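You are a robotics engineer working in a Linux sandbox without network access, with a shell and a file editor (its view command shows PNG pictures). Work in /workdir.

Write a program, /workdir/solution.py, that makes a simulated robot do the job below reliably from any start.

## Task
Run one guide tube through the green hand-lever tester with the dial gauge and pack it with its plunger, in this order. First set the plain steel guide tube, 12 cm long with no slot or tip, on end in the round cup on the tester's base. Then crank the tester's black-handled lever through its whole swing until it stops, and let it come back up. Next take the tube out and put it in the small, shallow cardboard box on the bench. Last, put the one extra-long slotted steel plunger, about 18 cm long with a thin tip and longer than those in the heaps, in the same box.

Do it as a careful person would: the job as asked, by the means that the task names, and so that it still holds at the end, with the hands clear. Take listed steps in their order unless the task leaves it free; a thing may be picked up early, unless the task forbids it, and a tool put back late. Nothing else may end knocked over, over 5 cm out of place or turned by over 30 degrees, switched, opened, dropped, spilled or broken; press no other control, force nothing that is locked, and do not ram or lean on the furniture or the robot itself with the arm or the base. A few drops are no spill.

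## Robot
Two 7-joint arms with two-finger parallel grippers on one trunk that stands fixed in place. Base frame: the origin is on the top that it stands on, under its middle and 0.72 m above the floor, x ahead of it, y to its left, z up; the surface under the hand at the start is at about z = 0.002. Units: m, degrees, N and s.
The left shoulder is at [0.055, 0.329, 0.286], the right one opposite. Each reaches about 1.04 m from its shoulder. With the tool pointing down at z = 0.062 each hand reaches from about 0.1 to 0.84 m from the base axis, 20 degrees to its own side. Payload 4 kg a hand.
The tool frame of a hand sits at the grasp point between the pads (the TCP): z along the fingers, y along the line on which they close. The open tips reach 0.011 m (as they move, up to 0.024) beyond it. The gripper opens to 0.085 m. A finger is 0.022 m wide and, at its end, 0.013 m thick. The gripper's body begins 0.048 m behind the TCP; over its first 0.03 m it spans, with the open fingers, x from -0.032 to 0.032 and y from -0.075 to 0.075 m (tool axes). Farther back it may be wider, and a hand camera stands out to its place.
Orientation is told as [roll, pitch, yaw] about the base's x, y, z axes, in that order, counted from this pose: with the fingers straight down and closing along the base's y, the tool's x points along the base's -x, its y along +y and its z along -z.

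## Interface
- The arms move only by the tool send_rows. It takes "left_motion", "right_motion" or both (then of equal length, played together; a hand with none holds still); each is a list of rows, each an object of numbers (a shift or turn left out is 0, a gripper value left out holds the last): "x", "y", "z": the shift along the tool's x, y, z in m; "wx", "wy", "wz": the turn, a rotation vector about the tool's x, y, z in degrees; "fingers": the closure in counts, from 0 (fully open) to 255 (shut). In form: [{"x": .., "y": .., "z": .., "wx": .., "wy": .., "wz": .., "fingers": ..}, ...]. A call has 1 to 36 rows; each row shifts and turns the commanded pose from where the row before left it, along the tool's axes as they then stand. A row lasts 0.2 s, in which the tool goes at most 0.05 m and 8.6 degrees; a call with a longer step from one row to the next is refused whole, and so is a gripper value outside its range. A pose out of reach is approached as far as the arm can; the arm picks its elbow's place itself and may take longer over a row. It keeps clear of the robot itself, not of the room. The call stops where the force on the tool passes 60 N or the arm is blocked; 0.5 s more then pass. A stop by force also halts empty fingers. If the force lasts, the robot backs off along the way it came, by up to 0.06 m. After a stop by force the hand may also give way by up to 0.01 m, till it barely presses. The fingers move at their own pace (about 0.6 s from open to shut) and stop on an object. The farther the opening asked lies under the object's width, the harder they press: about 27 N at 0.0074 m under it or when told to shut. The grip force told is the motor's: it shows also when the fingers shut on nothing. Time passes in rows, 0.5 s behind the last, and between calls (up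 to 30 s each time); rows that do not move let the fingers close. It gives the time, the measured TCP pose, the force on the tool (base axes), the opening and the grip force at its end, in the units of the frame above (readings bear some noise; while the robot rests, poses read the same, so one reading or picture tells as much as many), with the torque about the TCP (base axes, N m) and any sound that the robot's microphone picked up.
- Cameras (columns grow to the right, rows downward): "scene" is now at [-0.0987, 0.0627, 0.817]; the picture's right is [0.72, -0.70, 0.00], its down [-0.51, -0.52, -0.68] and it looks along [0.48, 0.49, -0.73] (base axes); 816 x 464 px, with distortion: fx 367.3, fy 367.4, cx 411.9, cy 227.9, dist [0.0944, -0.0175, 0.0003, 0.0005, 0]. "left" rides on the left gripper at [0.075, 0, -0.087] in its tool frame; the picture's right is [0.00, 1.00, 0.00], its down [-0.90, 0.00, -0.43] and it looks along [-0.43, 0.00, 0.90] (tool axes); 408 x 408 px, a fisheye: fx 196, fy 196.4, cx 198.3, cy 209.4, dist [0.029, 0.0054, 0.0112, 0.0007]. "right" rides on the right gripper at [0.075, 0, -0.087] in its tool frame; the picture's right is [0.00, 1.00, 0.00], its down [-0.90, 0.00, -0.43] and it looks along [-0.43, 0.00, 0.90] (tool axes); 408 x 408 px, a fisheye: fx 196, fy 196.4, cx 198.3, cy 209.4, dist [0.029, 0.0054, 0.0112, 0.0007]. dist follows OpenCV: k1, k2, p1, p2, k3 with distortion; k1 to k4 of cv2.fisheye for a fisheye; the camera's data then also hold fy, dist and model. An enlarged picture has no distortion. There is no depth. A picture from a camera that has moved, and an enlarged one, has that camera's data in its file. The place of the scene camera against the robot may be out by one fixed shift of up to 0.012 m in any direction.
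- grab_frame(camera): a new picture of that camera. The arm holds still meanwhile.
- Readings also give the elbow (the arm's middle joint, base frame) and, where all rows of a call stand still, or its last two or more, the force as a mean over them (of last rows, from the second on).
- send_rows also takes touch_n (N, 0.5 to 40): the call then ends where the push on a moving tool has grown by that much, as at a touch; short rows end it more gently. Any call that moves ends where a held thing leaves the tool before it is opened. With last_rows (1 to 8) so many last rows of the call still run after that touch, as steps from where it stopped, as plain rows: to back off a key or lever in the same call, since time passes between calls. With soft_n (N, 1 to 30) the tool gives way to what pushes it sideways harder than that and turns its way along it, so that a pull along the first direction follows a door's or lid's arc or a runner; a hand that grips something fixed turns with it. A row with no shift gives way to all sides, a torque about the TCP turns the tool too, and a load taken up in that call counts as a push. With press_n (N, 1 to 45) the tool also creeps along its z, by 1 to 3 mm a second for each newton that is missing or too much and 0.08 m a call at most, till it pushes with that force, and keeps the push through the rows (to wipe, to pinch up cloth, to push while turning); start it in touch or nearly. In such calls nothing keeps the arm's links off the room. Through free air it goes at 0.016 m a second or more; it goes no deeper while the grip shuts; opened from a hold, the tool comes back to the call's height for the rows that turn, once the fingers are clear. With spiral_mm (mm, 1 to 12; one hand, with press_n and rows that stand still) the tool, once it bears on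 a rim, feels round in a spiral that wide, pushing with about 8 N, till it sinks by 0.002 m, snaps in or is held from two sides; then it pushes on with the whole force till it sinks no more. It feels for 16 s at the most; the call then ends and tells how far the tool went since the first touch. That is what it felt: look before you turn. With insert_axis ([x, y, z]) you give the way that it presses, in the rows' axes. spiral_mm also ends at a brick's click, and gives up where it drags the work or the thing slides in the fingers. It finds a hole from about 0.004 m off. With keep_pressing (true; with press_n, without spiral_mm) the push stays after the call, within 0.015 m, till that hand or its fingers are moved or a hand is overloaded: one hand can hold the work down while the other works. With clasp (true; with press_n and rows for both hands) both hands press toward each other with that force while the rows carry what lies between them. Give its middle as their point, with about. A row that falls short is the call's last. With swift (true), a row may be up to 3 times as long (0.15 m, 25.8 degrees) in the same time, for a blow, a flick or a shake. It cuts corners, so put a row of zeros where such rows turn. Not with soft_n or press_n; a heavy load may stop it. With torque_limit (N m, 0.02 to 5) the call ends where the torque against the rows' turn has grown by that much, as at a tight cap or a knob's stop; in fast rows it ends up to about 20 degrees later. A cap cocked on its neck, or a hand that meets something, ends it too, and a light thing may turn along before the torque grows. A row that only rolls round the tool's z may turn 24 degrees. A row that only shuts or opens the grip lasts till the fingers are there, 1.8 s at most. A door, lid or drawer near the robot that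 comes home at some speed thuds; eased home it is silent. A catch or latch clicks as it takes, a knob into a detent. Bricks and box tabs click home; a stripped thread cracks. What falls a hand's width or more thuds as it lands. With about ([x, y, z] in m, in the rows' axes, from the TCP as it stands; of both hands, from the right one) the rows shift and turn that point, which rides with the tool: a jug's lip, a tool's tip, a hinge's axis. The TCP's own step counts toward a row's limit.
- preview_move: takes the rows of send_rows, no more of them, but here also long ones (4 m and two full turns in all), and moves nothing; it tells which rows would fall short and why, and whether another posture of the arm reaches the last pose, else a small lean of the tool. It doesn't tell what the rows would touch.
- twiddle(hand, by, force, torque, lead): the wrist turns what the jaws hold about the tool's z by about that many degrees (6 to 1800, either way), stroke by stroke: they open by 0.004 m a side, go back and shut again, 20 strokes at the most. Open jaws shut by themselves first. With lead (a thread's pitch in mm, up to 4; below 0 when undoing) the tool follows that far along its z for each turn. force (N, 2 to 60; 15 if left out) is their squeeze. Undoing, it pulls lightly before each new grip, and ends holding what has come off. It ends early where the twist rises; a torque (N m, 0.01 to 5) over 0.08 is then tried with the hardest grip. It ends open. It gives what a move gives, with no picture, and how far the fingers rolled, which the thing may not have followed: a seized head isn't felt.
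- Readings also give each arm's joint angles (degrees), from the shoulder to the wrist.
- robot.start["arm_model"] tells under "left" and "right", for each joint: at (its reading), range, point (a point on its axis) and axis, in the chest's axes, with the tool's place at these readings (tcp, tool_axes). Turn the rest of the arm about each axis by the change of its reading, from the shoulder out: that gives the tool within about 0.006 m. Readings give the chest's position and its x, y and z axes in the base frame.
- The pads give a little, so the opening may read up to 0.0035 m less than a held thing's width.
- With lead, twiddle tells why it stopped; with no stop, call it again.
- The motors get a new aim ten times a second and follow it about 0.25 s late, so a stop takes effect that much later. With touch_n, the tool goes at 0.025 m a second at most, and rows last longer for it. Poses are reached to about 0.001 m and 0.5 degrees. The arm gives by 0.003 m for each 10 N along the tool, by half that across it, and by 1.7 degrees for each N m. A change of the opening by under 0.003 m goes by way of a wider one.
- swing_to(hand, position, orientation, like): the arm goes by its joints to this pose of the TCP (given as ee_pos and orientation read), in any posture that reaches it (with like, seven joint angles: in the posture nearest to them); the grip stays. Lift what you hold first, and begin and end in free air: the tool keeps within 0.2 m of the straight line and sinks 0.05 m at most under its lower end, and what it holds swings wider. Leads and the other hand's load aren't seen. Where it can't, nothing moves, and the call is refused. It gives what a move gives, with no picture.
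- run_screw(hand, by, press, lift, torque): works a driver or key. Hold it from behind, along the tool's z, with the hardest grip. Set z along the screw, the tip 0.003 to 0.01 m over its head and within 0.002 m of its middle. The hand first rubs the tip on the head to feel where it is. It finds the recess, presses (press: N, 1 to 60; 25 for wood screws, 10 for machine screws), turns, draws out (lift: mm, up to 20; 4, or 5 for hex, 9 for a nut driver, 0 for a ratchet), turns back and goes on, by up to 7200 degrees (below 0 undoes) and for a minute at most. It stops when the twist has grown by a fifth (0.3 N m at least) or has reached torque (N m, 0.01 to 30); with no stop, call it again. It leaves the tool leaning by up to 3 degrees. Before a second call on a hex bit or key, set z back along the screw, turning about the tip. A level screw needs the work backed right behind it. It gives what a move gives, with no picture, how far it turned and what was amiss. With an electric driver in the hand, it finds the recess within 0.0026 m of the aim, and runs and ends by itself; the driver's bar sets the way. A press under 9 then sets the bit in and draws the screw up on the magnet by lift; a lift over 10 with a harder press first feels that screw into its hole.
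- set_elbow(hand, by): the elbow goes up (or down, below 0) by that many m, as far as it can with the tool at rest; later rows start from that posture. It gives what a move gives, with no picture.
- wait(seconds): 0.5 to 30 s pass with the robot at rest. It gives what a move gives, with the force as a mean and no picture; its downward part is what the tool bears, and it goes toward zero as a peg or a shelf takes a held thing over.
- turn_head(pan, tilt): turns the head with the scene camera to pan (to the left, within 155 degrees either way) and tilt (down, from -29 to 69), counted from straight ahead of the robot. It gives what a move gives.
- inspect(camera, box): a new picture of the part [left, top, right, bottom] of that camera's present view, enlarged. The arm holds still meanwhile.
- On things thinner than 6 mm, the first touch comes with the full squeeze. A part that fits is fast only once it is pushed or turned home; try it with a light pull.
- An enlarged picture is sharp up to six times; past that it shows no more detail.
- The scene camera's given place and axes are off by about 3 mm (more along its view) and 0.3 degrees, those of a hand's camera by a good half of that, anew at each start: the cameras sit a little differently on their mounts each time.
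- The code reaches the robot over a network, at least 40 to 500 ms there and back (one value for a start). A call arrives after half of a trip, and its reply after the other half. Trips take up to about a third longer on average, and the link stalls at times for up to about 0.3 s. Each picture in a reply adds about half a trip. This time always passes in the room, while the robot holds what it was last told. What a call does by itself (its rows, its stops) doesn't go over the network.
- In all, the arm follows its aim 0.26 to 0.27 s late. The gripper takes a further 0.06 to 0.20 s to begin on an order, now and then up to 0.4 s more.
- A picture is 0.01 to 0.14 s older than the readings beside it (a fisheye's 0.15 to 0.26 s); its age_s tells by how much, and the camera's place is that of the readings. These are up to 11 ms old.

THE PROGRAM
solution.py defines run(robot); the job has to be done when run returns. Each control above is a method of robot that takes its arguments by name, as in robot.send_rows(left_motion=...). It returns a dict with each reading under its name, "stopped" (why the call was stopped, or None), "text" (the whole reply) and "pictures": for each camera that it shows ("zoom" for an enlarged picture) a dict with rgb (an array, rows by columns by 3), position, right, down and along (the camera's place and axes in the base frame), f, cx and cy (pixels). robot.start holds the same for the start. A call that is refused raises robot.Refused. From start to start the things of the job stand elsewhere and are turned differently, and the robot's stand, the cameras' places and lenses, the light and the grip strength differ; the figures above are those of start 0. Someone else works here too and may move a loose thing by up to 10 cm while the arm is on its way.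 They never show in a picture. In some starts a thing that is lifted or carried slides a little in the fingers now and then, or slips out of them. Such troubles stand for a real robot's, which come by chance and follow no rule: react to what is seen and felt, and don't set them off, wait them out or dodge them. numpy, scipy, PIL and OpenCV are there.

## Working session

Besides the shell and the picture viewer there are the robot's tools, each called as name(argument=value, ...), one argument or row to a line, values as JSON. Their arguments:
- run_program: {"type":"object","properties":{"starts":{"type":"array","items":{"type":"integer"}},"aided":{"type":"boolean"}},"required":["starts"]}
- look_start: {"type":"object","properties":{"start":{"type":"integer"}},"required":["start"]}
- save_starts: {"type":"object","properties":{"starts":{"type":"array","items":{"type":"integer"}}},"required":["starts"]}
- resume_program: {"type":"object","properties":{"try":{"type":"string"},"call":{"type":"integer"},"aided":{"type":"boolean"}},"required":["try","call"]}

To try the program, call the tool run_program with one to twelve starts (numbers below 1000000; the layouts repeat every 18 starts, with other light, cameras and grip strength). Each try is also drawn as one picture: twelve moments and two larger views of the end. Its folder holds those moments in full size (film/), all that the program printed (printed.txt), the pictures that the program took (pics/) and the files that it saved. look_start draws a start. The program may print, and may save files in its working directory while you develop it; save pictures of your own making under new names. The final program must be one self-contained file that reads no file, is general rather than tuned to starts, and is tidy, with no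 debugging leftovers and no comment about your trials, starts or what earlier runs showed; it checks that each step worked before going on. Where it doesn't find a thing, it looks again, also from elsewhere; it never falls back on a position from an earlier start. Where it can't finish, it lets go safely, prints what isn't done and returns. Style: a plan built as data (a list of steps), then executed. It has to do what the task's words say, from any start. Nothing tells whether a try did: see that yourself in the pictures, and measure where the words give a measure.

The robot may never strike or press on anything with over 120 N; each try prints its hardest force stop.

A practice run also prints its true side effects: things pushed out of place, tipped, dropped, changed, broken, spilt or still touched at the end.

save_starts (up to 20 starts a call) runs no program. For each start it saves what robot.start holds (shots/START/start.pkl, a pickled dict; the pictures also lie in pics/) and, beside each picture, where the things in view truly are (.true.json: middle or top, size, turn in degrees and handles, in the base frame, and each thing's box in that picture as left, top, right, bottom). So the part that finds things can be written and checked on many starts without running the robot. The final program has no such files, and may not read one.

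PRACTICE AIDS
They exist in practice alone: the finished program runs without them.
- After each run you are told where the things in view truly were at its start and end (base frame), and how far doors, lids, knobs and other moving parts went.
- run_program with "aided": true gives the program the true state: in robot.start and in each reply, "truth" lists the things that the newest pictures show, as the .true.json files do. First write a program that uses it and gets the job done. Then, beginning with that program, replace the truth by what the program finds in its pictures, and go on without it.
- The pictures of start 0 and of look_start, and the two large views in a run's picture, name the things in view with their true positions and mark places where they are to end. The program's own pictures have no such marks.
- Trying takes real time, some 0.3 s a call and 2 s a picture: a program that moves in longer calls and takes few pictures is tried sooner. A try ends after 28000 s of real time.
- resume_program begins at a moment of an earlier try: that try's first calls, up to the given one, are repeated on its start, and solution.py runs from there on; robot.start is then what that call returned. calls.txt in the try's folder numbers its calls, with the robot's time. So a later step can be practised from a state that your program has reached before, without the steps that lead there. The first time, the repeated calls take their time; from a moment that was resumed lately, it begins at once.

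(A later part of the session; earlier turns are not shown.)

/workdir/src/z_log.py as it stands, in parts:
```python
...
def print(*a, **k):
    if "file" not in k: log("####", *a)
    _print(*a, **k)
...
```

run_program(
  starts=[312,313,314,315,316,317,48271,193847,365020,571113,742906,908455],
)

```text
start 312: the program ran to its end; ended at 345 s after 125 calls; force stops 0; side effects: none; picture: runs/023_start312/film.png
truly, at the start (base frame, m): guide tube middle [0.291, 0.26, 0.007], turned 90.0 degrees; tester's cup top [0.31, 0.585, 0.039], turned 90.0 degrees; tester lever middle [0.253, 0.627, 0.445], turned to -0.0 degrees (shut 0.0, open 80.0); pack box top [0.596, 0.339, 0.004], turned 98.0 degrees; long plunger middle [0.18, 0.293, 0.01], turned -90.0 degrees; tester ram middle [0.31, 0.585, 0.334], slid to -0.0 (shut 0.0, open 0.06); slotted plunger middle [0.341, -0.283, 0.029], turned -85.0 degrees; small striker middle [0.404, -0.325, 0.025], turned -49.0 degrees; slotted plunger middle [0.343, -0.376, 0.019], turned 73.0 degrees; small striker middle [0.469, -0.422, 0.042], turned -109.0 degrees; slotted plunger middle [0.289, -0.245, 0.023], turned 93.0 degrees; slotted plunger middle [0.338, -0.272, 0.014], turned -3.0 degrees; small striker middle [0.406, -0.341, 0.008], turned -119.0 degrees; thin tube middle [0.351, -0.331, 0.008], turned 72.0 degrees; slotted plunger middle [0.331, -0.423, 0.011], turned -55.0 degrees; slotted plunger middle [0.333, -0.291, 0.011], turned -98.0 degrees
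truly, at the end (base frame, m): guide tube middle [0.604, 0.375, 0.011], turned -139.0 degrees; tester's cup top [0.31, 0.585, 0.039], turned 90.0 degrees; tester lever middle [0.253, 0.627, 0.445], turned to -0.0 degrees (shut 0.0, open 80.0); pack box top [0.597, 0.339, 0.004], turned 98.0 degrees; long plunger middle [0.595, 0.34, 0.014], turned -130.0 degrees; small packing box middle [0.597, 0.339, 0.025], turned 98.0 degrees; spring punch middle [0.628, 0.151, 0.014], turned 89.0 degrees; punch plunger middle [0.554, 0.153, 0.014], slid to -0.0 (shut 0.0, open 0.018); punch plunger middle [0.569, 0.121, 0.014], slid to -0.0 (shut 0.0, open 0.018); spring punch middle [0.643, 0.123, 0.014], turned 91.0 degrees; spring punch middle [0.632, 0.094, 0.014], turned 93.0 degrees; punch plunger middle [0.559, 0.09, 0.014], slid to -0.0 (shut 0.0, open 0.018); oily rag middle [0.59, 0.568, 0.001]; clear bag middle [0.618, 0.011, 0.011]; spring punch middle [0.522, 0.013, 0.014], turned 92.0 degrees; slotted plunger middle [0.341, -0.283, 0.029], turned -85.0 degrees
truly, parts that move: tester lever turns from 0 (shut) to 80 (open) degrees: -0 at the start, -0 to 80 on the way, -0 at the end; tester ram slides from 0 (shut) to 60 (open) mm: -0 at the start, -0 to 58 on the way, 0 at the end; tester platen slides from 0 (shut) to 6 (open) mm: -0 at the start, -0 to 0.2 on the way, -0 at the end; punch plunger slides from 0 (shut) to 18 (open) mm: -0 at the start, -0 to -0 on the way, -0 at the end
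Done: find the tester and its cup
Done: set the guide tube on end in the cup
Done: crank the lever to its stop and let it come back up
Done: put the guide tube in the box
Done: put the long plunger in the box
Done: see that the guide tube is still in the box

start 313: the program ran to its end; ended at 359 s after 123 calls; force stops 0; side effects: none; picture: runs/023_start313/film.png
truly, at the start (base frame, m): guide tube middle [0.341, 0.21, 0.007], turned 90.0 degrees; tester's cup top [0.36, 0.535, 0.039], turned 90.0 degrees; tester lever middle [0.303, 0.577, 0.445], turned to -0.0 degrees (shut 0.0, open 80.0); pack box top [0.652, 0.318, 0.004], turned -22.0 degrees; long plunger middle [0.23, 0.243, 0.01], turned -90.0 degrees; tester ram middle [0.36, 0.535, 0.334], slid to -0.0 (shut 0.0, open 0.06); slotted plunger middle [0.391, -0.333, 0.029], turned -85.0 degrees; slotted plunger middle [0.339, -0.295, 0.023], turned 93.0 degrees; slotted plunger middle [0.291, -0.266, 0.024], turned 178.0 degrees; slotted plunger middle [0.443, -0.258, 0.022], turned 70.0 degrees; slotted plunger middle [0.388, -0.322, 0.014], turned -3.0 degrees; slotted plunger middle [0.383, -0.341, 0.011], turned -98.0 degrees; slotted plunger middle [0.357, -0.308, 0.011], turned 93.0 degrees; slotted plunger middle [0.393, -0.426, 0.019], turned 73.0 degrees; slotted plunger middle [0.405, -0.264, 0.017], turned 59.0 degrees; slotted plunger middle [0.342, -0.25, 0.027], turned 75.0 degrees
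truly, at the end (base frame, m): guide tube middle [0.627, 0.345, 0.011], turned 101.0 degrees; tester's cup top [0.36, 0.535, 0.039], turned 90.0 degrees; tester lever middle [0.303, 0.577, 0.445], turned to -0.0 degrees (shut 0.0, open 80.0); pack box top [0.652, 0.317, 0.004], turned -22.0 degrees; long plunger middle [0.654, 0.317, 0.014], turned -34.0 degrees; small packing box middle [0.652, 0.317, 0.025], turned -22.0 degrees; oily rag middle [0.64, 0.518, 0.001]; punch plunger middle [0.604, 0.103, 0.014], slid to -0.0 (shut 0.0, open 0.018); spring punch middle [0.678, 0.101, 0.014], turned 89.0 degrees; punch plunger middle [0.619, 0.071, 0.014], slid to -0.0 (shut 0.0, open 0.018); spring punch middle [0.693, 0.073, 0.014], turned 91.0 degrees; punch plunger middle [0.609, 0.04, 0.014], slid to -0.0 (shut 0.0, open 0.018); spring punch middle [0.682, 0.044, 0.014], turned 93.0 degrees; slotted plunger middle [0.391, -0.333, 0.029], turned -85.0 degrees; slotted plunger middle [0.339, -0.295, 0.023], turned 93.0 degrees; tester platen middle [0.36, 0.535, 0.041], slid to -0.0 (shut 0.0, open 0.006)
truly, parts that move: tester lever turns from 0 (shut) to 80 (open) degrees: -0 at the start, -0 to 80 on the way, -0 at the end; tester ram slides from 0 (shut) to 60 (open) mm: -0 at the start, -0 to -0 on the way, -0 at the end; tester platen slides from 0 (shut) to 6 (open) mm: -0 at the start, -0 to 0.2 on the way, -0 at the end; punch plunger slides from 0 (shut) to 18 (open) mm: -0 at the start, -0 to -0 on the way, -0 at the end
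Done: find the tester and its cup
Done: set the guide tube on end in the cup
Done: crank the lever to its stop and let it come back up
Done: put the guide tube in the box
Done: put the long plunger in the box
Done: see that the guide tube is still in the box

start 314: the program ran to its end; ended at 388 s after 141 calls; force stops 0; side effects: none; picture: runs/023_start314/film.png
truly, at the start (base frame, m): guide tube middle [0.291, 0.26, 0.007], turned 90.0 degrees; tester's cup top [0.31, 0.585, 0.039], turned 90.0 degrees; pack box top [0.57, 0.429, 0.004], turned 11.0 degrees; long plunger middle [0.18, 0.293, 0.01], turned -90.0 degrees; tester ram middle [0.31, 0.585, 0.334], slid to -0.0 (shut 0.0, open 0.06); slotted plunger middle [0.341, -0.283, 0.029], turned -85.0 degrees; small striker middle [0.404, -0.325, 0.025], turned -49.0 degrees; slotted plunger middle [0.343, -0.376, 0.019], turned 73.0 degrees; small striker middle [0.469, -0.422, 0.042], turned -109.0 degrees; slotted plunger middle [0.289, -0.245, 0.023], turned 93.0 degrees; slotted plunger middle [0.338, -0.272, 0.014], turned -3.0 degrees; small striker middle [0.406, -0.341, 0.008], turned -119.0 degrees; thin tube middle [0.351, -0.331, 0.008], turned 72.0 degrees; slotted plunger middle [0.331, -0.423, 0.011], turned -55.0 degrees; slotted plunger middle [0.333, -0.291, 0.011], turned -98.0 degrees; slotted plunger middle [0.428, -0.195, 0.028], turned 156.0 degrees
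truly, at the end (base frame, m): guide tube middle [0.535, 0.435, 0.011], turned -46.0 degrees; tester's cup top [0.31, 0.585, 0.039], turned 90.0 degrees; tester lever middle [0.253, 0.627, 0.445], turned to -0.0 degrees (shut 0.0, open 80.0); pack box top [0.57, 0.428, 0.004], turned 11.0 degrees; long plunger middle [0.57, 0.425, 0.015], turned 129.0 degrees; small packing box middle [0.57, 0.428, 0.025], turned 11.0 degrees; oily rag middle [0.59, 0.568, 0.001]; tester platen middle [0.31, 0.585, 0.041], slid to -0.0 (shut 0.0, open 0.006); slotted plunger middle [0.341, -0.283, 0.029], turned -85.0 degrees; punch plunger middle [0.554, 0.153, 0.014], slid to -0.0 (shut 0.0, open 0.018); small striker middle [0.404, -0.325, 0.025], turned -49.0 degrees; slotted plunger middle [0.343, -0.376, 0.019], turned 73.0 degrees; spring punch middle [0.628, 0.151, 0.014], turned 89.0 degrees; small striker middle [0.469, -0.422, 0.042], turned -109.0 degrees; slotted plunger middle [0.289, -0.245, 0.023], turned 93.0 degrees; slotted plunger middle [0.338, -0.272, 0.014], turned -3.0 degrees
truly, parts that move: tester ram slides from 0 (shut) to 60 (open) mm: -0 at the start, -0 to 58 on the way, 0 at the end; tester platen slides from 0 (shut) to 6 (open) mm: -0 at the start, -0 to 0.2 on the way, -0 at the end; punch plunger slides from 0 (shut) to 18 (open) mm: -0 at the start, -0 to -0 on the way, -0 at the end; tester lever turns from 0 (shut) to 80 (open) degrees: -0 at the start, -0 to 80 on the way, -0 at the end
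Done: find the tester and its cup
Done: set the guide tube on end in the cup
Done: crank the lever to its stop and let it come back up
Done: put the guide tube in the box
Done: put the long plunger in the box
Done: see that the guide tube is still in the box

start 315: the program ran to its end; ended at 323 s after 124 calls; force stops 0; side effects: none; picture: runs/023_start315/film.png
truly, at the start (base frame, m): guide tube middle [0.341, 0.21, 0.007], turned 90.0 degrees; tester's cup top [0.36, 0.535, 0.039], turned 90.0 degrees; tester lever middle [0.303, 0.577, 0.445], turned to -0.0 degrees (shut 0.0, open 80.0); pack box top [0.683, 0.238, 0.004], turned -73.0 degrees; long plunger middle [0.23, 0.243, 0.01], turned -90.0 degrees; tester ram middle [0.36, 0.535, 0.334], slid to -0.0 (shut 0.0, open 0.06); slotted plunger middle [0.391, -0.333, 0.029], turned -85.0 degrees; slotted plunger middle [0.339, -0.295, 0.023], turned 93.0 degrees; slotted plunger middle [0.291, -0.266, 0.024], turned 178.0 degrees; slotted plunger middle [0.443, -0.258, 0.022], turned 70.0 degrees; slotted plunger middle [0.388, -0.322, 0.014], turned -3.0 degrees; slotted plunger middle [0.383, -0.341, 0.011], turned -98.0 degrees; slotted plunger middle [0.357, -0.308, 0.011], turned 93.0 degrees; slotted plunger middle [0.393, -0.426, 0.019], turned 73.0 degrees; slotted plunger middle [0.405, -0.264, 0.017], turned 59.0 degrees; slotted plunger middle [0.342, -0.25, 0.027], turned 75.0 degrees
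truly, at the end (base frame, m): guide tube middle [0.686, 0.272, 0.011], turned -132.0 degrees; tester's cup top [0.36, 0.535, 0.039], turned 90.0 degrees; tester lever middle [0.303, 0.577, 0.445], turned to -0.0 degrees (shut 0.0, open 80.0); pack box top [0.681, 0.237, 0.004], turned -73.0 degrees; long plunger middle [0.683, 0.237, 0.014], turned -144.0 degrees; small packing box middle [0.681, 0.237, 0.025], turned -73.0 degrees; punch plunger middle [0.604, 0.103, 0.014], slid to -0.0 (shut 0.0, open 0.018); spring punch middle [0.678, 0.101, 0.014], turned 89.0 degrees; punch plunger middle [0.619, 0.071, 0.014], slid to -0.0 (shut 0.0, open 0.018); spring punch middle [0.693, 0.073, 0.014], turned 91.0 degrees; spring punch middle [0.682, 0.044, 0.014], turned 93.0 degrees; punch plunger middle [0.609, 0.04, 0.014], slid to -0.0 (shut 0.0, open 0.018); oily rag middle [0.64, 0.518, 0.001]; clear bag middle [0.668, -0.039, 0.011]; slotted plunger middle [0.391, -0.333, 0.029], turned -85.0 degrees; spring punch middle [0.572, -0.037, 0.014], turned 92.0 degrees
truly, parts that move: tester lever turns from 0 (shut) to 80 (open) degrees: -0 at the start, -0 to 80 on the way, -0 at the end; tester ram slides from 0 (shut) to 60 (open) mm: -0 at the start, -0 to -0 on the way, -0 at the end; tester platen slides from 0 (shut) to 6 (open) mm: -0 at the start, -0 to 0.2 on the way, -0 at the end; punch plunger slides from 0 (shut) to 18 (open) mm: -0 at the start, -0 to -0 on the way, -0 at the end
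Done: find the tester and its cup
Done: set the guide tube on end in the cup
Done: crank the lever to its stop and let it come back up
Done: put the guide tube in the box
Done: put the long plunger in the box
Done: see that the guide tube is still in the box

start 316: the program ran to its end; ended at 319 s after 121 calls; force stops 0; side effects: none; picture: runs/023_start316/film.png
truly, at the start (base frame, m): guide tube middle [0.341, 0.21, 0.007], turned 90.0 degrees; tester's cup top [0.36, 0.535, 0.039], turned 90.0 degrees; tester lever middle [0.303, 0.577, 0.445], turned to -0.0 degrees (shut 0.0, open 80.0); pack box top [0.644, 0.303, 0.004], turned 31.0 degrees; long plunger middle [0.23, 0.243, 0.01], turned -90.0 degrees; tester ram middle [0.36, 0.535, 0.334], slid to -0.0 (shut 0.0, open 0.06); slotted plunger middle [0.391, -0.333, 0.029], turned -85.0 degrees; slotted plunger middle [0.339, -0.295, 0.023], turned 93.0 degrees; slotted plunger middle [0.291, -0.266, 0.024], turned 178.0 degrees; slotted plunger middle [0.443, -0.258, 0.022], turned 70.0 degrees; slotted plunger middle [0.388, -0.322, 0.014], turned -3.0 degrees; slotted plunger middle [0.383, -0.341, 0.011], turned -98.0 degrees; slotted plunger middle [0.357, -0.308, 0.011], turned 93.0 degrees; slotted plunger middle [0.393, -0.426, 0.019], turned 73.0 degrees; slotted plunger middle [0.405, -0.264, 0.017], turned 59.0 degrees; slotted plunger middle [0.342, -0.25, 0.027], turned 75.0 degrees
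truly, at the end (base frame, m): guide tube middle [0.61, 0.296, 0.011], turned -26.0 degrees; tester's cup top [0.36, 0.535, 0.039], turned 90.0 degrees; tester lever middle [0.303, 0.577, 0.445], turned to -0.0 degrees (shut 0.0, open 80.0); pack box top [0.644, 0.303, 0.004], turned 31.0 degrees; long plunger middle [0.647, 0.302, 0.014], turned 97.0 degrees; small packing box middle [0.644, 0.303, 0.025], turned 31.0 degrees; punch plunger middle [0.604, 0.103, 0.014], slid to -0.0 (shut 0.0, open 0.018); spring punch middle [0.678, 0.101, 0.014], turned 89.0 degrees; punch plunger middle [0.619, 0.071, 0.014], slid to -0.0 (shut 0.0, open 0.018); spring punch middle [0.693, 0.073, 0.014], turned 91.0 degrees; punch plunger middle [0.609, 0.04, 0.014], slid to -0.0 (shut 0.0, open 0.018); spring punch middle [0.682, 0.044, 0.014], turned 93.0 degrees; oily rag middle [0.64, 0.518, 0.001]; slotted plunger middle [0.391, -0.333, 0.029], turned -85.0 degrees; spring punch middle [0.572, -0.037, 0.014], turned 92.0 degrees; clear bag middle [0.668, -0.039, 0.011]
truly, parts that move: tester lever turns from 0 (shut) to 80 (open) degrees: -0 at the start, -0 to 80 on the way, -0 at the end; tester ram slides from 0 (shut) to 60 (open) mm: -0 at the start, -0 to 58 on the way, 0 at the end; tester platen slides from 0 (shut) to 6 (open) mm: -0 at the start, -0 to 0.2 on the way, -0 at the end; punch plunger slides from 0 (shut) to 18 (open) mm: -0 at the start, -0 to -0 on the way, -0 at the end
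Done: find the tester and its cup
Done: set the guide tube on end in the cup
Done: crank the lever to its stop and let it come back up
Done: put the guide tube in the box
Done: put the long plunger in the box
Done: see that the guide tube is still in the box

start 317: the program ran to its end; ended at 350 s after 125 calls; force stops 0; side effects: none; picture: runs/023_start317/film.png
truly, at the start (base frame, m): guide tube middle [0.291, 0.26, 0.007], turned 90.0 degrees; tester's cup top [0.31, 0.585, 0.039], turned 90.0 degrees; pack box top [0.629, 0.365, 0.004], turned -6.0 degrees; long plunger middle [0.18, 0.293, 0.01], turned -90.0 degrees; tester ram middle [0.31, 0.585, 0.334], slid to -0.0 (shut 0.0, open 0.06); slotted plunger middle [0.341, -0.283, 0.029], turned -85.0 degrees; small striker middle [0.404, -0.325, 0.025], turned -49.0 degrees; slotted plunger middle [0.343, -0.376, 0.019], turned 73.0 degrees; small striker middle [0.469, -0.422, 0.042], turned -109.0 degrees; slotted plunger middle [0.289, -0.245, 0.023], turned 93.0 degrees; slotted plunger middle [0.338, -0.272, 0.014], turned -3.0 degrees; small striker middle [0.406, -0.341, 0.008], turned -119.0 degrees; thin tube middle [0.351, -0.331, 0.008], turned 72.0 degrees; slotted plunger middle [0.331, -0.423, 0.011], turned -55.0 degrees; slotted plunger middle [0.333, -0.291, 0.011], turned -98.0 degrees; slotted plunger middle [0.428, -0.195, 0.028], turned 156.0 degrees
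truly, at the end (base frame, m): guide tube middle [0.6, 0.376, 0.011], turned -62.0 degrees; tester's cup top [0.31, 0.585, 0.039], turned 90.0 degrees; tester lever middle [0.253, 0.627, 0.445], turned to -0.0 degrees (shut 0.0, open 80.0); pack box top [0.629, 0.363, 0.004], turned -5.0 degrees; long plunger middle [0.631, 0.36, 0.014], turned 126.0 degrees; small packing box middle [0.629, 0.363, 0.025], turned -5.0 degrees; punch plunger middle [0.554, 0.153, 0.014], slid to -0.0 (shut 0.0, open 0.018); spring punch middle [0.628, 0.151, 0.014], turned 89.0 degrees; oily rag middle [0.59, 0.568, 0.001]; punch plunger middle [0.569, 0.121, 0.014], slid to -0.0 (shut 0.0, open 0.018); spring punch middle [0.643, 0.123, 0.014], turned 91.0 degrees; spring punch middle [0.632, 0.094, 0.014], turned 93.0 degrees; punch plunger middle [0.559, 0.09, 0.014], slid to -0.0 (shut 0.0, open 0.018); slotted plunger middle [0.341, -0.283, 0.029], turned -85.0 degrees; small striker middle [0.404, -0.325, 0.025], turned -49.0 degrees; tester ram middle [0.31, 0.585, 0.334], slid to 0.0 (shut 0.0, open 0.06)
truly, parts that move: tester ram slides from 0 (shut) to 60 (open) mm: -0 at the start, -0 to 58 on the way, 0 at the end; tester platen slides from 0 (shut) to 6 (open) mm: -0 at the start, -0 to 0.2 on the way, -0 at the end; punch plunger slides from 0 (shut) to 18 (open) mm: -0 at the start, -0 to -0 on the way, -0 at the end; tester lever turns from 0 (shut) to 80 (open) degrees: -0 at the start, -0 to 80 on the way, -0 at the end
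Done: find the tester and its cup
Done: set the guide tube on end in the cup
Done: crank the lever to its stop and let it come back up
Done: put the guide tube in the box
Done: put the long plunger in the box
Done: see that the guide tube is still in the box

start 48271: the program ran to its end; ended at 316 s after 125 calls; force stops 0; side effects: none; picture: runs/023_start48271/film.png
truly, at the start (base frame, m): guide tube middle [0.341, 0.26, 0.007], turned 90.0 degrees; tester's cup top [0.36, 0.585, 0.039], turned 90.0 degrees; pack box top [0.625, 0.356, 0.004], turned -140.0 degrees; long plunger middle [0.23, 0.293, 0.01], turned -90.0 degrees; tester ram middle [0.36, 0.585, 0.334], slid to -0.0 (shut 0.0, open 0.06); slotted plunger middle [0.391, -0.283, 0.029], turned -85.0 degrees; slotted plunger middle [0.393, -0.376, 0.019], turned 73.0 degrees; slotted plunger middle [0.339, -0.245, 0.023], turned 93.0 degrees; small striker middle [0.454, -0.325, 0.025], turned -49.0 degrees; slotted plunger middle [0.383, -0.291, 0.011], turned -98.0 degrees; slotted plunger middle [0.346, -0.324, 0.011], turned -19.0 degrees; slotted plunger middle [0.388, -0.272, 0.014], turned -3.0 degrees; slotted plunger middle [0.298, -0.353, 0.011], turned 135.0 degrees; slotted plunger middle [0.381, -0.423, 0.011], turned -55.0 degrees; small striker middle [0.456, -0.341, 0.008], turned -119.0 degrees; slotted plunger middle [0.291, -0.216, 0.024], turned 178.0 degrees
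truly, at the end (base frame, m): guide tube middle [0.656, 0.367, 0.011], turned 165.0 degrees; tester's cup top [0.36, 0.585, 0.039], turned 90.0 degrees; tester lever middle [0.303, 0.627, 0.445], turned to -0.0 degrees (shut 0.0, open 80.0); pack box top [0.626, 0.354, 0.004], turned -139.0 degrees; long plunger middle [0.627, 0.357, 0.014], turned 172.0 degrees; small packing box middle [0.626, 0.354, 0.025], turned -139.0 degrees; punch plunger middle [0.604, 0.153, 0.014], slid to -0.0 (shut 0.0, open 0.018); spring punch middle [0.678, 0.151, 0.014], turned 89.0 degrees; oily rag middle [0.64, 0.568, 0.001]; punch plunger middle [0.619, 0.121, 0.014], slid to -0.0 (shut 0.0, open 0.018); spring punch middle [0.693, 0.123, 0.014], turned 91.0 degrees; punch plunger middle [0.609, 0.09, 0.014], slid to -0.0 (shut 0.0, open 0.018); spring punch middle [0.682, 0.094, 0.014], turned 93.0 degrees; tester platen middle [0.36, 0.585, 0.041], slid to -0.0 (shut 0.0, open 0.006); slotted plunger middle [0.391, -0.283, 0.029], turned -85.0 degrees; slotted plunger middle [0.393, -0.376, 0.019], turned 73.0 degrees
truly, parts that move: tester ram slides from 0 (shut) to 60 (open) mm: -0 at the start, -0 to -0 on the way, -0 at the end; tester platen slides from 0 (shut) to 6 (open) mm: -0 at the start, -0 to 0.2 on the way, -0 at the end; punch plunger slides from 0 (shut) to 18 (open) mm: -0 at the start, -0 to -0 on the way, -0 at the end; tester lever turns from 0 (shut) to 80 (open) degrees: -0 at the start, -0 to 80 on the way, -0 at the end
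Done: find the tester and its cup
Done: set the guide tube on end in the cup
Done: crank the lever to its stop and let it come back up
Done: put the guide tube in the box
Done: put the long plunger in the box
Done: see that the guide tube is still in the box

start 193847: the program ran to its end; ended at 342 s after 122 calls; force stops 0; side effects: none; picture: runs/023_start193847/film.png
truly, at the start (base frame, m): guide tube middle [0.341, 0.26, 0.007], turned 90.0 degrees; tester's cup top [0.36, 0.585, 0.039], turned 90.0 degrees; tester lever middle [0.303, 0.627, 0.445], turned to -0.0 degrees (shut 0.0, open 80.0); pack box top [0.654, 0.314, 0.004], turned -9.0 degrees; long plunger middle [0.23, 0.293, 0.01], turned -90.0 degrees; tester ram middle [0.36, 0.585, 0.334], slid to -0.0 (shut 0.0, open 0.06); slotted plunger middle [0.391, -0.283, 0.029], turned -85.0 degrees; slotted plunger middle [0.393, -0.376, 0.019], turned 73.0 degrees; slotted plunger middle [0.339, -0.245, 0.023], turned 93.0 degrees; small striker middle [0.454, -0.325, 0.025], turned -49.0 degrees; slotted plunger middle [0.383, -0.291, 0.011], turned -98.0 degrees; slotted plunger middle [0.346, -0.324, 0.011], turned -19.0 degrees; thin tube middle [0.401, -0.331, 0.008], turned 72.0 degrees; slotted plunger middle [0.388, -0.272, 0.014], turned -3.0 degrees; slotted plunger middle [0.298, -0.353, 0.011], turned 135.0 degrees; slotted plunger middle [0.381, -0.423, 0.011], turned -55.0 degrees
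truly, at the end (base frame, m): guide tube middle [0.622, 0.328, 0.011], turned -66.0 degrees; tester's cup top [0.36, 0.585, 0.039], turned 90.0 degrees; tester lever middle [0.303, 0.627, 0.445], turned to -0.0 degrees (shut 0.0, open 80.0); pack box top [0.654, 0.313, 0.004], turned -9.0 degrees; long plunger middle [0.654, 0.313, 0.014], turned 35.0 degrees; small packing box middle [0.654, 0.313, 0.025], turned -9.0 degrees; punch plunger middle [0.604, 0.153, 0.014], slid to -0.0 (shut 0.0, open 0.018); spring punch middle [0.678, 0.151, 0.014], turned 89.0 degrees; punch plunger middle [0.619, 0.121, 0.014], slid to -0.0 (shut 0.0, open 0.018); spring punch middle [0.693, 0.123, 0.014], turned 91.0 degrees; punch plunger middle [0.609, 0.09, 0.014], slid to -0.0 (shut 0.0, open 0.018); spring punch middle [0.682, 0.094, 0.014], turned 93.0 degrees; spring punch middle [0.572, 0.013, 0.014], turned 92.0 degrees; oily rag middle [0.64, 0.568, 0.001]; clear bag middle [0.668, 0.011, 0.011]; slotted plunger middle [0.46, 0.047, 0.026], turned 80.0 degrees
truly, parts that move: tester lever turns from 0 (shut) to 80 (open) degrees: -0 at the start, -0 to 80 on the way, -0 at the end; tester ram slides from 0 (shut) to 60 (open) mm: -0 at the start, -0 to 58 on the way, 0 at the end; tester platen slides from 0 (shut) to 6 (open) mm: -0 at the start, -0 to 0.2 on the way, -0 at the end; punch plunger slides from 0 (shut) to 18 (open) mm: -0 at the start, -0 to -0 on the way, -0 at the end
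Done: find the tester and its cup
Done: set the guide tube on end in the cup
Done: crank the lever to its stop and let it come back up
Done: put the guide tube in the box
Done: put the long plunger in the box
Done: see that the guide tube is still in the box

start 365020: the program ran to its end; ended at 330 s after 126 calls; force stops 0; side effects: none; picture: runs/023_start365020/film.png
truly, at the start (base frame, m): guide tube middle [0.291, 0.26, 0.007], turned 90.0 degrees; tester's cup top [0.31, 0.585, 0.039], turned 90.0 degrees; tester lever middle [0.253, 0.627, 0.445], turned to -0.0 degrees (shut 0.0, open 80.0); pack box top [0.618, 0.265, 0.004], turned 170.0 degrees; long plunger middle [0.18, 0.293, 0.01], turned -90.0 degrees; tester ram middle [0.31, 0.585, 0.334], slid to -0.0 (shut 0.0, open 0.06); slotted plunger middle [0.341, -0.283, 0.029], turned -85.0 degrees; small striker middle [0.404, -0.325, 0.025], turned -49.0 degrees; slotted plunger middle [0.343, -0.376, 0.019], turned 73.0 degrees; small striker middle [0.469, -0.422, 0.042], turned -109.0 degrees; slotted plunger middle [0.289, -0.245, 0.023], turned 93.0 degrees; slotted plunger middle [0.338, -0.272, 0.014], turned -3.0 degrees; small striker middle [0.406, -0.341, 0.008], turned -119.0 degrees; thin tube middle [0.351, -0.331, 0.008], turned 72.0 degrees; slotted plunger middle [0.331, -0.423, 0.011], turned -55.0 degrees; slotted plunger middle [0.333, -0.291, 0.011], turned -98.0 degrees
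truly, at the end (base frame, m): guide tube middle [0.588, 0.28, 0.011], turned -66.0 degrees; tester's cup top [0.31, 0.585, 0.039], turned 90.0 degrees; tester lever middle [0.253, 0.627, 0.445], turned to -0.0 degrees (shut 0.0, open 80.0); pack box top [0.617, 0.263, 0.004], turned 171.0 degrees; long plunger middle [0.619, 0.257, 0.014], turned 108.0 degrees; small packing box middle [0.617, 0.263, 0.025], turned 171.0 degrees; punch plunger middle [0.554, 0.153, 0.014], slid to -0.0 (shut 0.0, open 0.018); spring punch middle [0.628, 0.151, 0.014], turned 89.0 degrees; punch plunger middle [0.569, 0.121, 0.014], slid to -0.0 (shut 0.0, open 0.018); spring punch middle [0.643, 0.123, 0.014], turned 91.0 degrees; punch plunger middle [0.559, 0.09, 0.014], slid to -0.0 (shut 0.0, open 0.018); spring punch middle [0.632, 0.094, 0.014], turned 93.0 degrees; spring punch middle [0.522, 0.013, 0.014], turned 92.0 degrees; clear bag middle [0.618, 0.011, 0.011]; slotted plunger middle [0.41, 0.047, 0.026], turned 80.0 degrees; slotted plunger middle [0.405, 0.058, 0.011], turned 73.0 degrees
truly, parts that move: tester lever turns from 0 (shut) to 80 (open) degrees: -0 at the start, -0 to 80 on the way, -0 at the end; tester ram slides from 0 (shut) to 60 (open) mm: -0 at the start, -0 to 58 on the way, 0 at the end; tester platen slides from 0 (shut) to 6 (open) mm: -0 at the start, -0 to 0.2 on the way, -0 at the end; punch plunger slides from 0 (shut) to 18 (open) mm: -0 at the start, -0 to -0 on the way, -0 at the end
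Done: find the tester and its cup
Done: set the guide tube on end in the cup
Done: crank the lever to its stop and let it come back up
Done: put the guide tube in the box
Done: put the long plunger in the box
Done: see that the guide tube is still in the box

start 571113: the program ran to its end; ended at 318 s after 123 calls; force stops 0; side effects: none; picture: runs/023_start571113/film.png
truly, at the start (base frame, m): guide tube middle [0.341, 0.21, 0.007], turned 90.0 degrees; tester's cup top [0.36, 0.535, 0.039], turned 90.0 degrees; tester lever middle [0.303, 0.577, 0.445], turned to -0.0 degrees (shut 0.0, open 80.0); pack box top [0.683, 0.238, 0.004], turned -73.0 degrees; long plunger middle [0.23, 0.243, 0.01], turned -90.0 degrees; tester ram middle [0.36, 0.535, 0.334], slid to -0.0 (shut 0.0, open 0.06); slotted plunger middle [0.391, -0.333, 0.029], turned -85.0 degrees; slotted plunger middle [0.339, -0.295, 0.023], turned 93.0 degrees; slotted plunger middle [0.291, -0.266, 0.024], turned 178.0 degrees; slotted plunger middle [0.443, -0.258, 0.022], turned 70.0 degrees; slotted plunger middle [0.388, -0.322, 0.014], turned -3.0 degrees; slotted plunger middle [0.383, -0.341, 0.011], turned -98.0 degrees; slotted plunger middle [0.357, -0.308, 0.011], turned 93.0 degrees; slotted plunger middle [0.393, -0.426, 0.019], turned 73.0 degrees; slotted plunger middle [0.405, -0.264, 0.017], turned 59.0 degrees; slotted plunger middle [0.342, -0.25, 0.027], turned 75.0 degrees
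truly, at the end (base frame, m): guide tube middle [0.684, 0.271, 0.011], turned -130.0 degrees; tester's cup top [0.36, 0.535, 0.039], turned 90.0 degrees; tester lever middle [0.303, 0.577, 0.445], turned to -0.0 degrees (shut 0.0, open 80.0); pack box top [0.681, 0.237, 0.004], turned -73.0 degrees; long plunger middle [0.683, 0.238, 0.014], turned -133.0 degrees; small packing box middle [0.681, 0.237, 0.025], turned -73.0 degrees; spring punch middle [0.678, 0.101, 0.014], turned 89.0 degrees; punch plunger middle [0.604, 0.103, 0.014], slid to -0.0 (shut 0.0, open 0.018); punch plunger middle [0.619, 0.071, 0.014], slid to -0.0 (shut 0.0, open 0.018); spring punch middle [0.693, 0.073, 0.014], turned 91.0 degrees; spring punch middle [0.682, 0.044, 0.014], turned 93.0 degrees; punch plunger middle [0.609, 0.04, 0.014], slid to -0.0 (shut 0.0, open 0.018); oily rag middle [0.64, 0.518, 0.001]; clear bag middle [0.668, -0.039, 0.011]; slotted plunger middle [0.391, -0.333, 0.029], turned -85.0 degrees; spring punch middle [0.572, -0.037, 0.014], turned 92.0 degrees
truly, parts that move: tester lever turns from 0 (shut) to 80 (open) degrees: -0 at the start, -0 to 80 on the way, -0 at the end; tester ram slides from 0 (shut) to 60 (open) mm: -0 at the start, -0 to 58 on the way, 0 at the end; tester platen slides from 0 (shut) to 6 (open) mm: -0 at the start, -0 to 0.2 on the way, -0 at the end; punch plunger slides from 0 (shut) to 18 (open) mm: -0 at the start, -0 to -0 on the way, -0 at the end
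Done: find the tester and its cup
Done: set the guide tube on end in the cup
Done: crank the lever to its stop and let it come back up
Done: put the guide tube in the box
Done: put the long plunger in the box
Done: see that the guide tube is still in the box

start 742906: the program ran to its end; ended at 316 s after 122 calls; force stops 0; side effects: none; picture: runs/023_start742906/film.png
truly, at the start (base frame, m): guide tube middle [0.341, 0.21, 0.007], turned 90.0 degrees; tester's cup top [0.36, 0.535, 0.039], turned 90.0 degrees; tester lever middle [0.303, 0.577, 0.445], turned to -0.0 degrees (shut 0.0, open 80.0); pack box top [0.644, 0.303, 0.004], turned 31.0 degrees; long plunger middle [0.23, 0.243, 0.01], turned -90.0 degrees; tester ram middle [0.36, 0.535, 0.334], slid to -0.0 (shut 0.0, open 0.06); slotted plunger middle [0.391, -0.333, 0.029], turned -85.0 degrees; slotted plunger middle [0.339, -0.295, 0.023], turned 93.0 degrees; slotted plunger middle [0.291, -0.266, 0.024], turned 178.0 degrees; slotted plunger middle [0.443, -0.258, 0.022], turned 70.0 degrees; slotted plunger middle [0.388, -0.322, 0.014], turned -3.0 degrees; slotted plunger middle [0.383, -0.341, 0.011], turned -98.0 degrees; slotted plunger middle [0.357, -0.308, 0.011], turned 93.0 degrees; slotted plunger middle [0.393, -0.426, 0.019], turned 73.0 degrees; slotted plunger middle [0.405, -0.264, 0.017], turned 59.0 degrees; slotted plunger middle [0.342, -0.25, 0.027], turned 75.0 degrees
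truly, at the end (base frame, m): guide tube middle [0.607, 0.294, 0.011], turned 154.0 degrees; tester's cup top [0.36, 0.535, 0.039], turned 90.0 degrees; tester lever middle [0.303, 0.577, 0.445], turned to -0.0 degrees (shut 0.0, open 80.0); pack box top [0.645, 0.302, 0.004], turned 31.0 degrees; long plunger middle [0.646, 0.303, 0.014], turned 50.0 degrees; small packing box middle [0.645, 0.302, 0.025], turned 31.0 degrees; punch plunger middle [0.604, 0.103, 0.014], slid to -0.0 (shut 0.0, open 0.018); spring punch middle [0.678, 0.101, 0.014], turned 89.0 degrees; punch plunger middle [0.619, 0.071, 0.014], slid to -0.0 (shut 0.0, open 0.018); spring punch middle [0.693, 0.073, 0.014], turned 91.0 degrees; punch plunger middle [0.609, 0.04, 0.014], slid to -0.0 (shut 0.0, open 0.018); spring punch middle [0.682, 0.044, 0.014], turned 93.0 degrees; oily rag middle [0.64, 0.518, 0.001]; spring punch middle [0.572, -0.037, 0.014], turned 92.0 degrees; slotted plunger middle [0.391, -0.333, 0.029], turned -85.0 degrees; clear bag middle [0.668, -0.039, 0.011]
truly, parts that move: tester lever turns from 0 (shut) to 80 (open) degrees: -0 at the start, -0 to 80 on the way, -0 at the end; tester ram slides from 0 (shut) to 60 (open) mm: -0 at the start, -0 to 58 on the way, 0 at the end; tester platen slides from 0 (shut) to 6 (open) mm: -0 at the start, -0 to 0.2 on the way, -0 at the end; punch plunger slides from 0 (shut) to 18 (open) mm: -0 at the start, -0 to -0 on the way, -0 at the end
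Done: find the tester and its cup
Done: set the guide tube on end in the cup
Done: crank the lever to its stop and let it come back up
Done: put the guide tube in the box
Done: put the long plunger in the box
Done: see that the guide tube is still in the box

start 908455: the program ran to its end; ended at 333 s after 125 calls; force stops 0; side effects: none; picture: runs/023_start908455/film.png
truly, at the start (base frame, m): guide tube middle [0.341, 0.26, 0.007], turned 90.0 degrees; tester's cup top [0.36, 0.585, 0.039], turned 90.0 degrees; tester lever middle [0.303, 0.627, 0.445], turned to -0.0 degrees (shut 0.0, open 80.0); pack box top [0.625, 0.356, 0.004], turned -140.0 degrees; long plunger middle [0.23, 0.293, 0.01], turned -90.0 degrees; tester ram middle [0.36, 0.585, 0.334], slid to -0.0 (shut 0.0, open 0.06); slotted plunger middle [0.391, -0.283, 0.029], turned -85.0 degrees; slotted plunger middle [0.393, -0.376, 0.019], turned 73.0 degrees; slotted plunger middle [0.339, -0.245, 0.023], turned 93.0 degrees; small striker middle [0.454, -0.325, 0.025], turned -49.0 degrees; slotted plunger middle [0.383, -0.291, 0.011], turned -98.0 degrees; slotted plunger middle [0.346, -0.324, 0.011], turned -19.0 degrees; slotted plunger middle [0.388, -0.272, 0.014], turned -3.0 degrees; slotted plunger middle [0.298, -0.353, 0.011], turned 135.0 degrees; slotted plunger middle [0.381, -0.423, 0.011], turned -55.0 degrees; small striker middle [0.456, -0.341, 0.008], turned -119.0 degrees
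truly, at the end (base frame, m): guide tube middle [0.66, 0.363, 0.011], turned 164.0 degrees; tester's cup top [0.36, 0.585, 0.039], turned 90.0 degrees; tester lever middle [0.303, 0.627, 0.445], turned to -0.0 degrees (shut 0.0, open 80.0); pack box top [0.625, 0.355, 0.004], turned -139.0 degrees; long plunger middle [0.627, 0.354, 0.014], turned 156.0 degrees; small packing box middle [0.625, 0.355, 0.025], turned -139.0 degrees; punch plunger middle [0.604, 0.153, 0.014], slid to -0.0 (shut 0.0, open 0.018); spring punch middle [0.678, 0.151, 0.014], turned 89.0 degrees; oily rag middle [0.64, 0.568, 0.001]; punch plunger middle [0.619, 0.121, 0.014], slid to -0.0 (shut 0.0, open 0.018); spring punch middle [0.693, 0.123, 0.014], turned 91.0 degrees; punch plunger middle [0.609, 0.09, 0.014], slid to -0.0 (shut 0.0, open 0.018); spring punch middle [0.682, 0.094, 0.014], turned 93.0 degrees; tester platen middle [0.36, 0.585, 0.041], slid to -0.0 (shut 0.0, open 0.006); slotted plunger middle [0.391, -0.283, 0.029], turned -85.0 degrees; slotted plunger middle [0.393, -0.376, 0.019], turned 73.0 degrees
truly, parts that move: tester lever turns from 0 (shut) to 80 (open) degrees: -0 at the start, -0 to 80 on the way, -0 at the end; tester ram slides from 0 (shut) to 60 (open) mm: -0 at the start, -0 to 58 on the way, 0 at the end; tester platen slides from 0 (shut) to 6 (open) mm: -0 at the start, -0 to 0.2 on the way, -0 at the end; punch plunger slides from 0 (shut) to 18 (open) mm: -0 at the start, -0 to -0 on the way, -0 at the end
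Done: find the tester and its cup
Done: set the guide tube on end in the cup
Done: crank the lever to its stop and let it come back up
Done: put the guide tube in the box
Done: put the long plunger in the box
Done: see that the guide tube is still in the box
```

```bash
cd /workdir && cat > /tmp/mont.py <<'E'
import glob,json,numpy as np,cv2
from PIL import Image
runs=sorted(glob.glob('runs/021_start*')+glob.glob('runs/023_start*'),key=lambda r:int(r.split('start')[1]))
cups,boxes=[],[]
for r in runs:
    f=sorted(glob.glob(r+'/pics/*.png')); z=[x for x in f if 'zoom' in x]
    n=r.split('start')[1]
    a=cv2.resize(np.array(Image.open(z[5]).convert('RGB')),(200,200),interpolation=cv2.INTER_AREA)
    b=np.array(Image.open(f[-1]).convert('RGB'))[105:255,125:275]; b=cv2.resize(b,(200,200),interpolation=cv2.INTER_CUBIC)
    for im,l in ((a,cups),(b,boxes)):
        cv2.putText(im,n,(3,14),0,.5,(255,255,0),1); l.append(im)
for l,name in ((cups,'cups'),(boxes,'boxes')):
    Image.fromarray(np.vstack([np.hstack(l[i:i+6]) for i in range(0,24,6)])).save('pics/final_%s.png'%name)
E
python3 /tmp/mont.py; cmp solution.py old/final_a.py && cmp solution.py runs/023_start312/solution.py && echo "solution.py is the tested one"; grep -n -E "open\(|truth|pickle|import " solution.py
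```

```text
solution.py is the tested one
8:from collections import namedtuple
9:from functools import partial
10:from itertools import islice, product
12:import cv2
13:import numpy as np
14:from scipy.spatial.transform import Rotation
```

View /workdir/pics/final_cups.png

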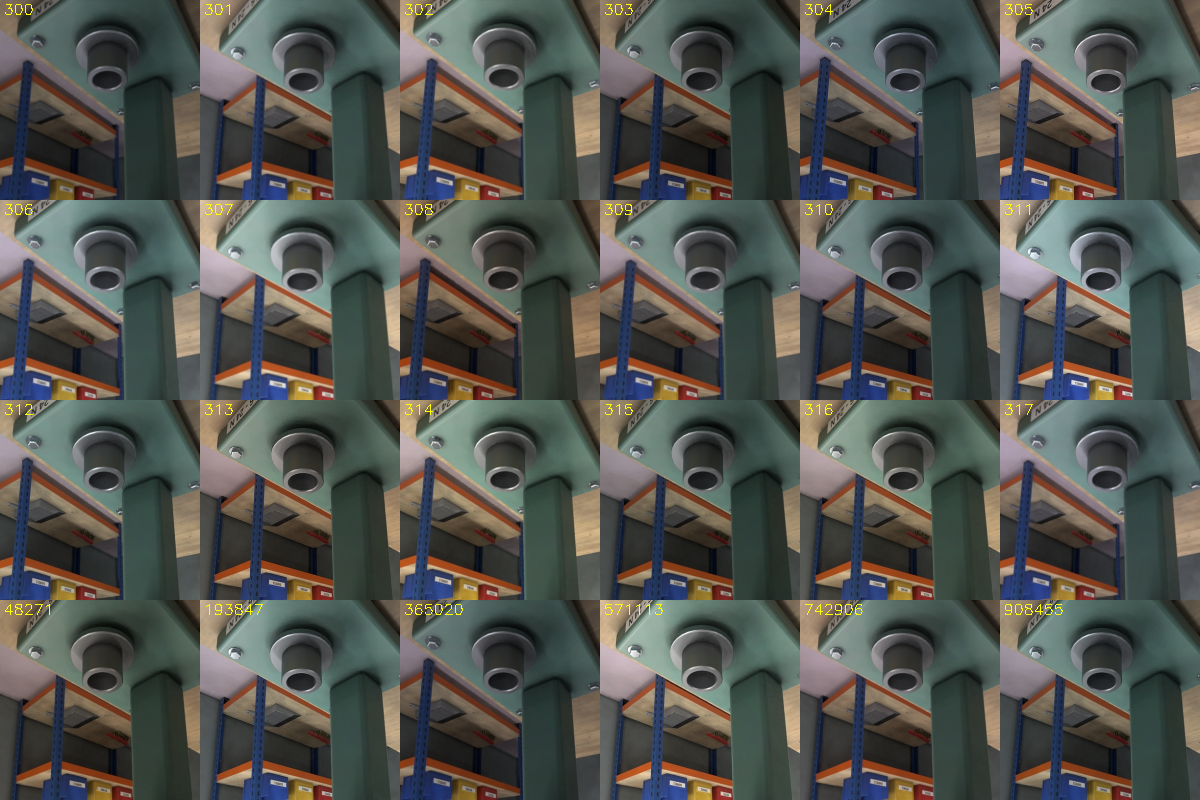

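View /workdir/pics/final_boxes.png

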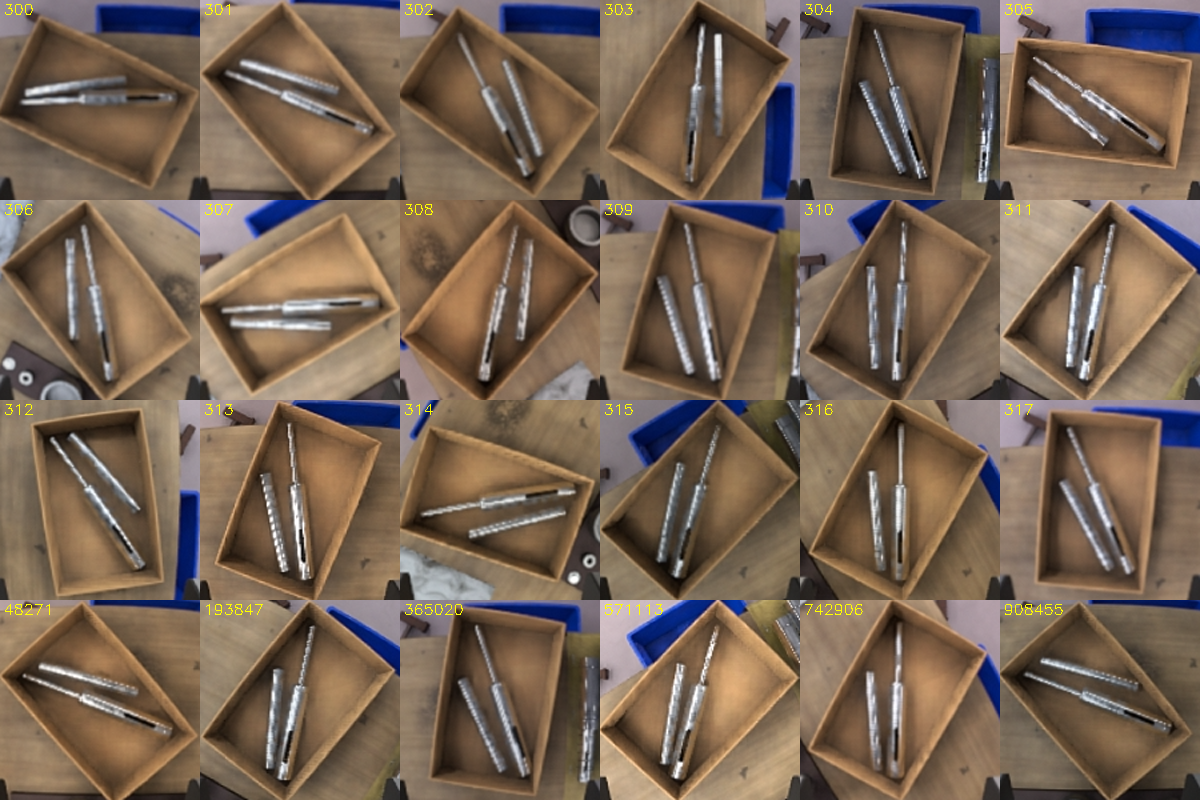

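```bash
cd /workdir && grep inspect runs/021_start300/calls.txt | tr '\n' ';'; echo; cat > /tmp/mont2.py <<'E'
import glob,numpy as np,cv2
from PIL import Image
runs=sorted(glob.glob('runs/021_start*')+glob.glob('runs/023_start*'),key=lambda r:int(r.split('start')[1]))
t=[]
for r in runs:
    z=[x for x in sorted(glob.glob(r+'/pics/*.png')) if 'zoom' in x]; print(len(z),end=' ')
    a=np.hstack([cv2.resize(np.array(Image.open(z[k]).convert('RGB')),(200,200),interpolation=cv2.INTER_AREA)[::-1,::-1][:,50:150] for k in (7,11)]).copy()
    cv2.putText(a,r.split('start')[1],(3,14),0,.5,(255,255,0),1); t.append(a)
Image.fromarray(np.vstack([np.hstack(t[i:i+6]) for i in range(0,24,6)])).save('pics/final_cups2.png')
E
python3 /tmp/mont2.py
```

```text
5 19.8 s inspect;7 30.4 s inspect;10 34.1 s inspect;13 37.8 s inspect;16 41.4 s inspect;19 45.1 s inspect;41 108.7 s inspect;44 112.3 s inspect;50 128.1 s inspect;62 164.2 s inspect;71 183.6 s inspect;74 187.2 s inspect;
12 12 12 12 12 12 12 12 12 12 12 12 12 12 12 12 12 12 12 12 12 12 12 12 
```

View /workdir/pics/final_cups2.png

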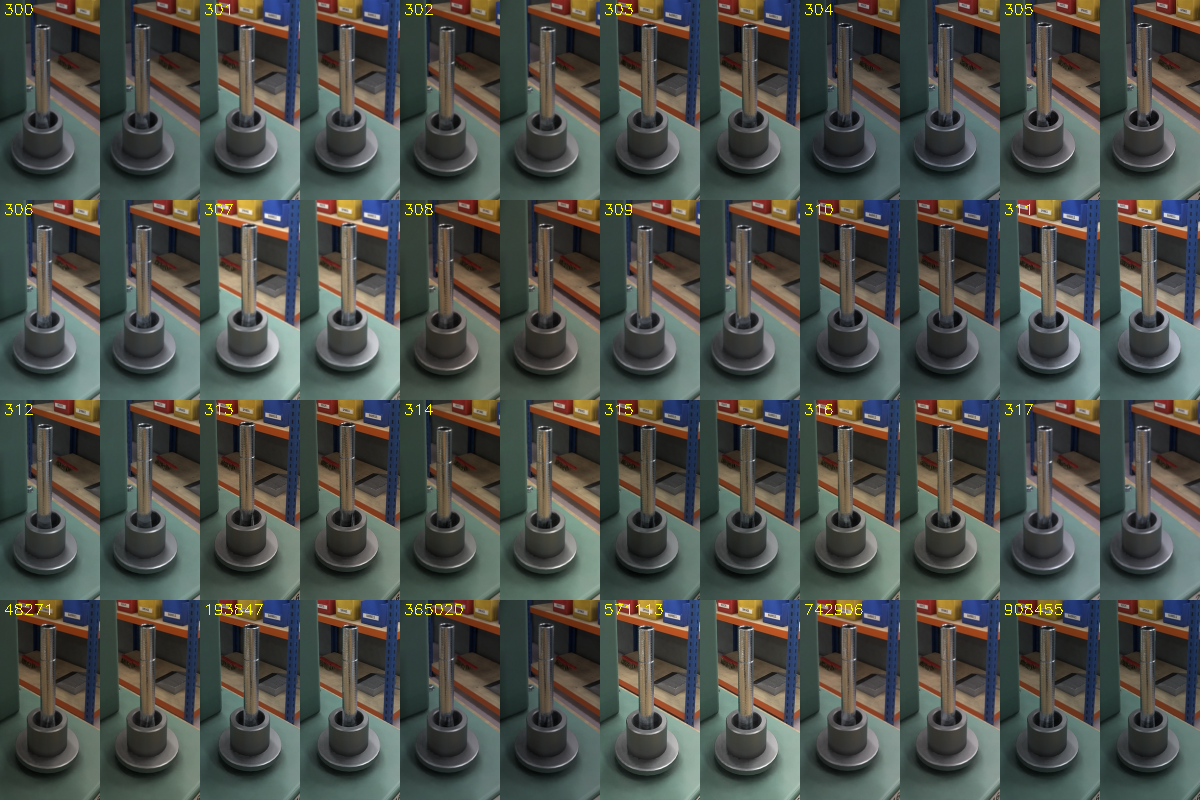

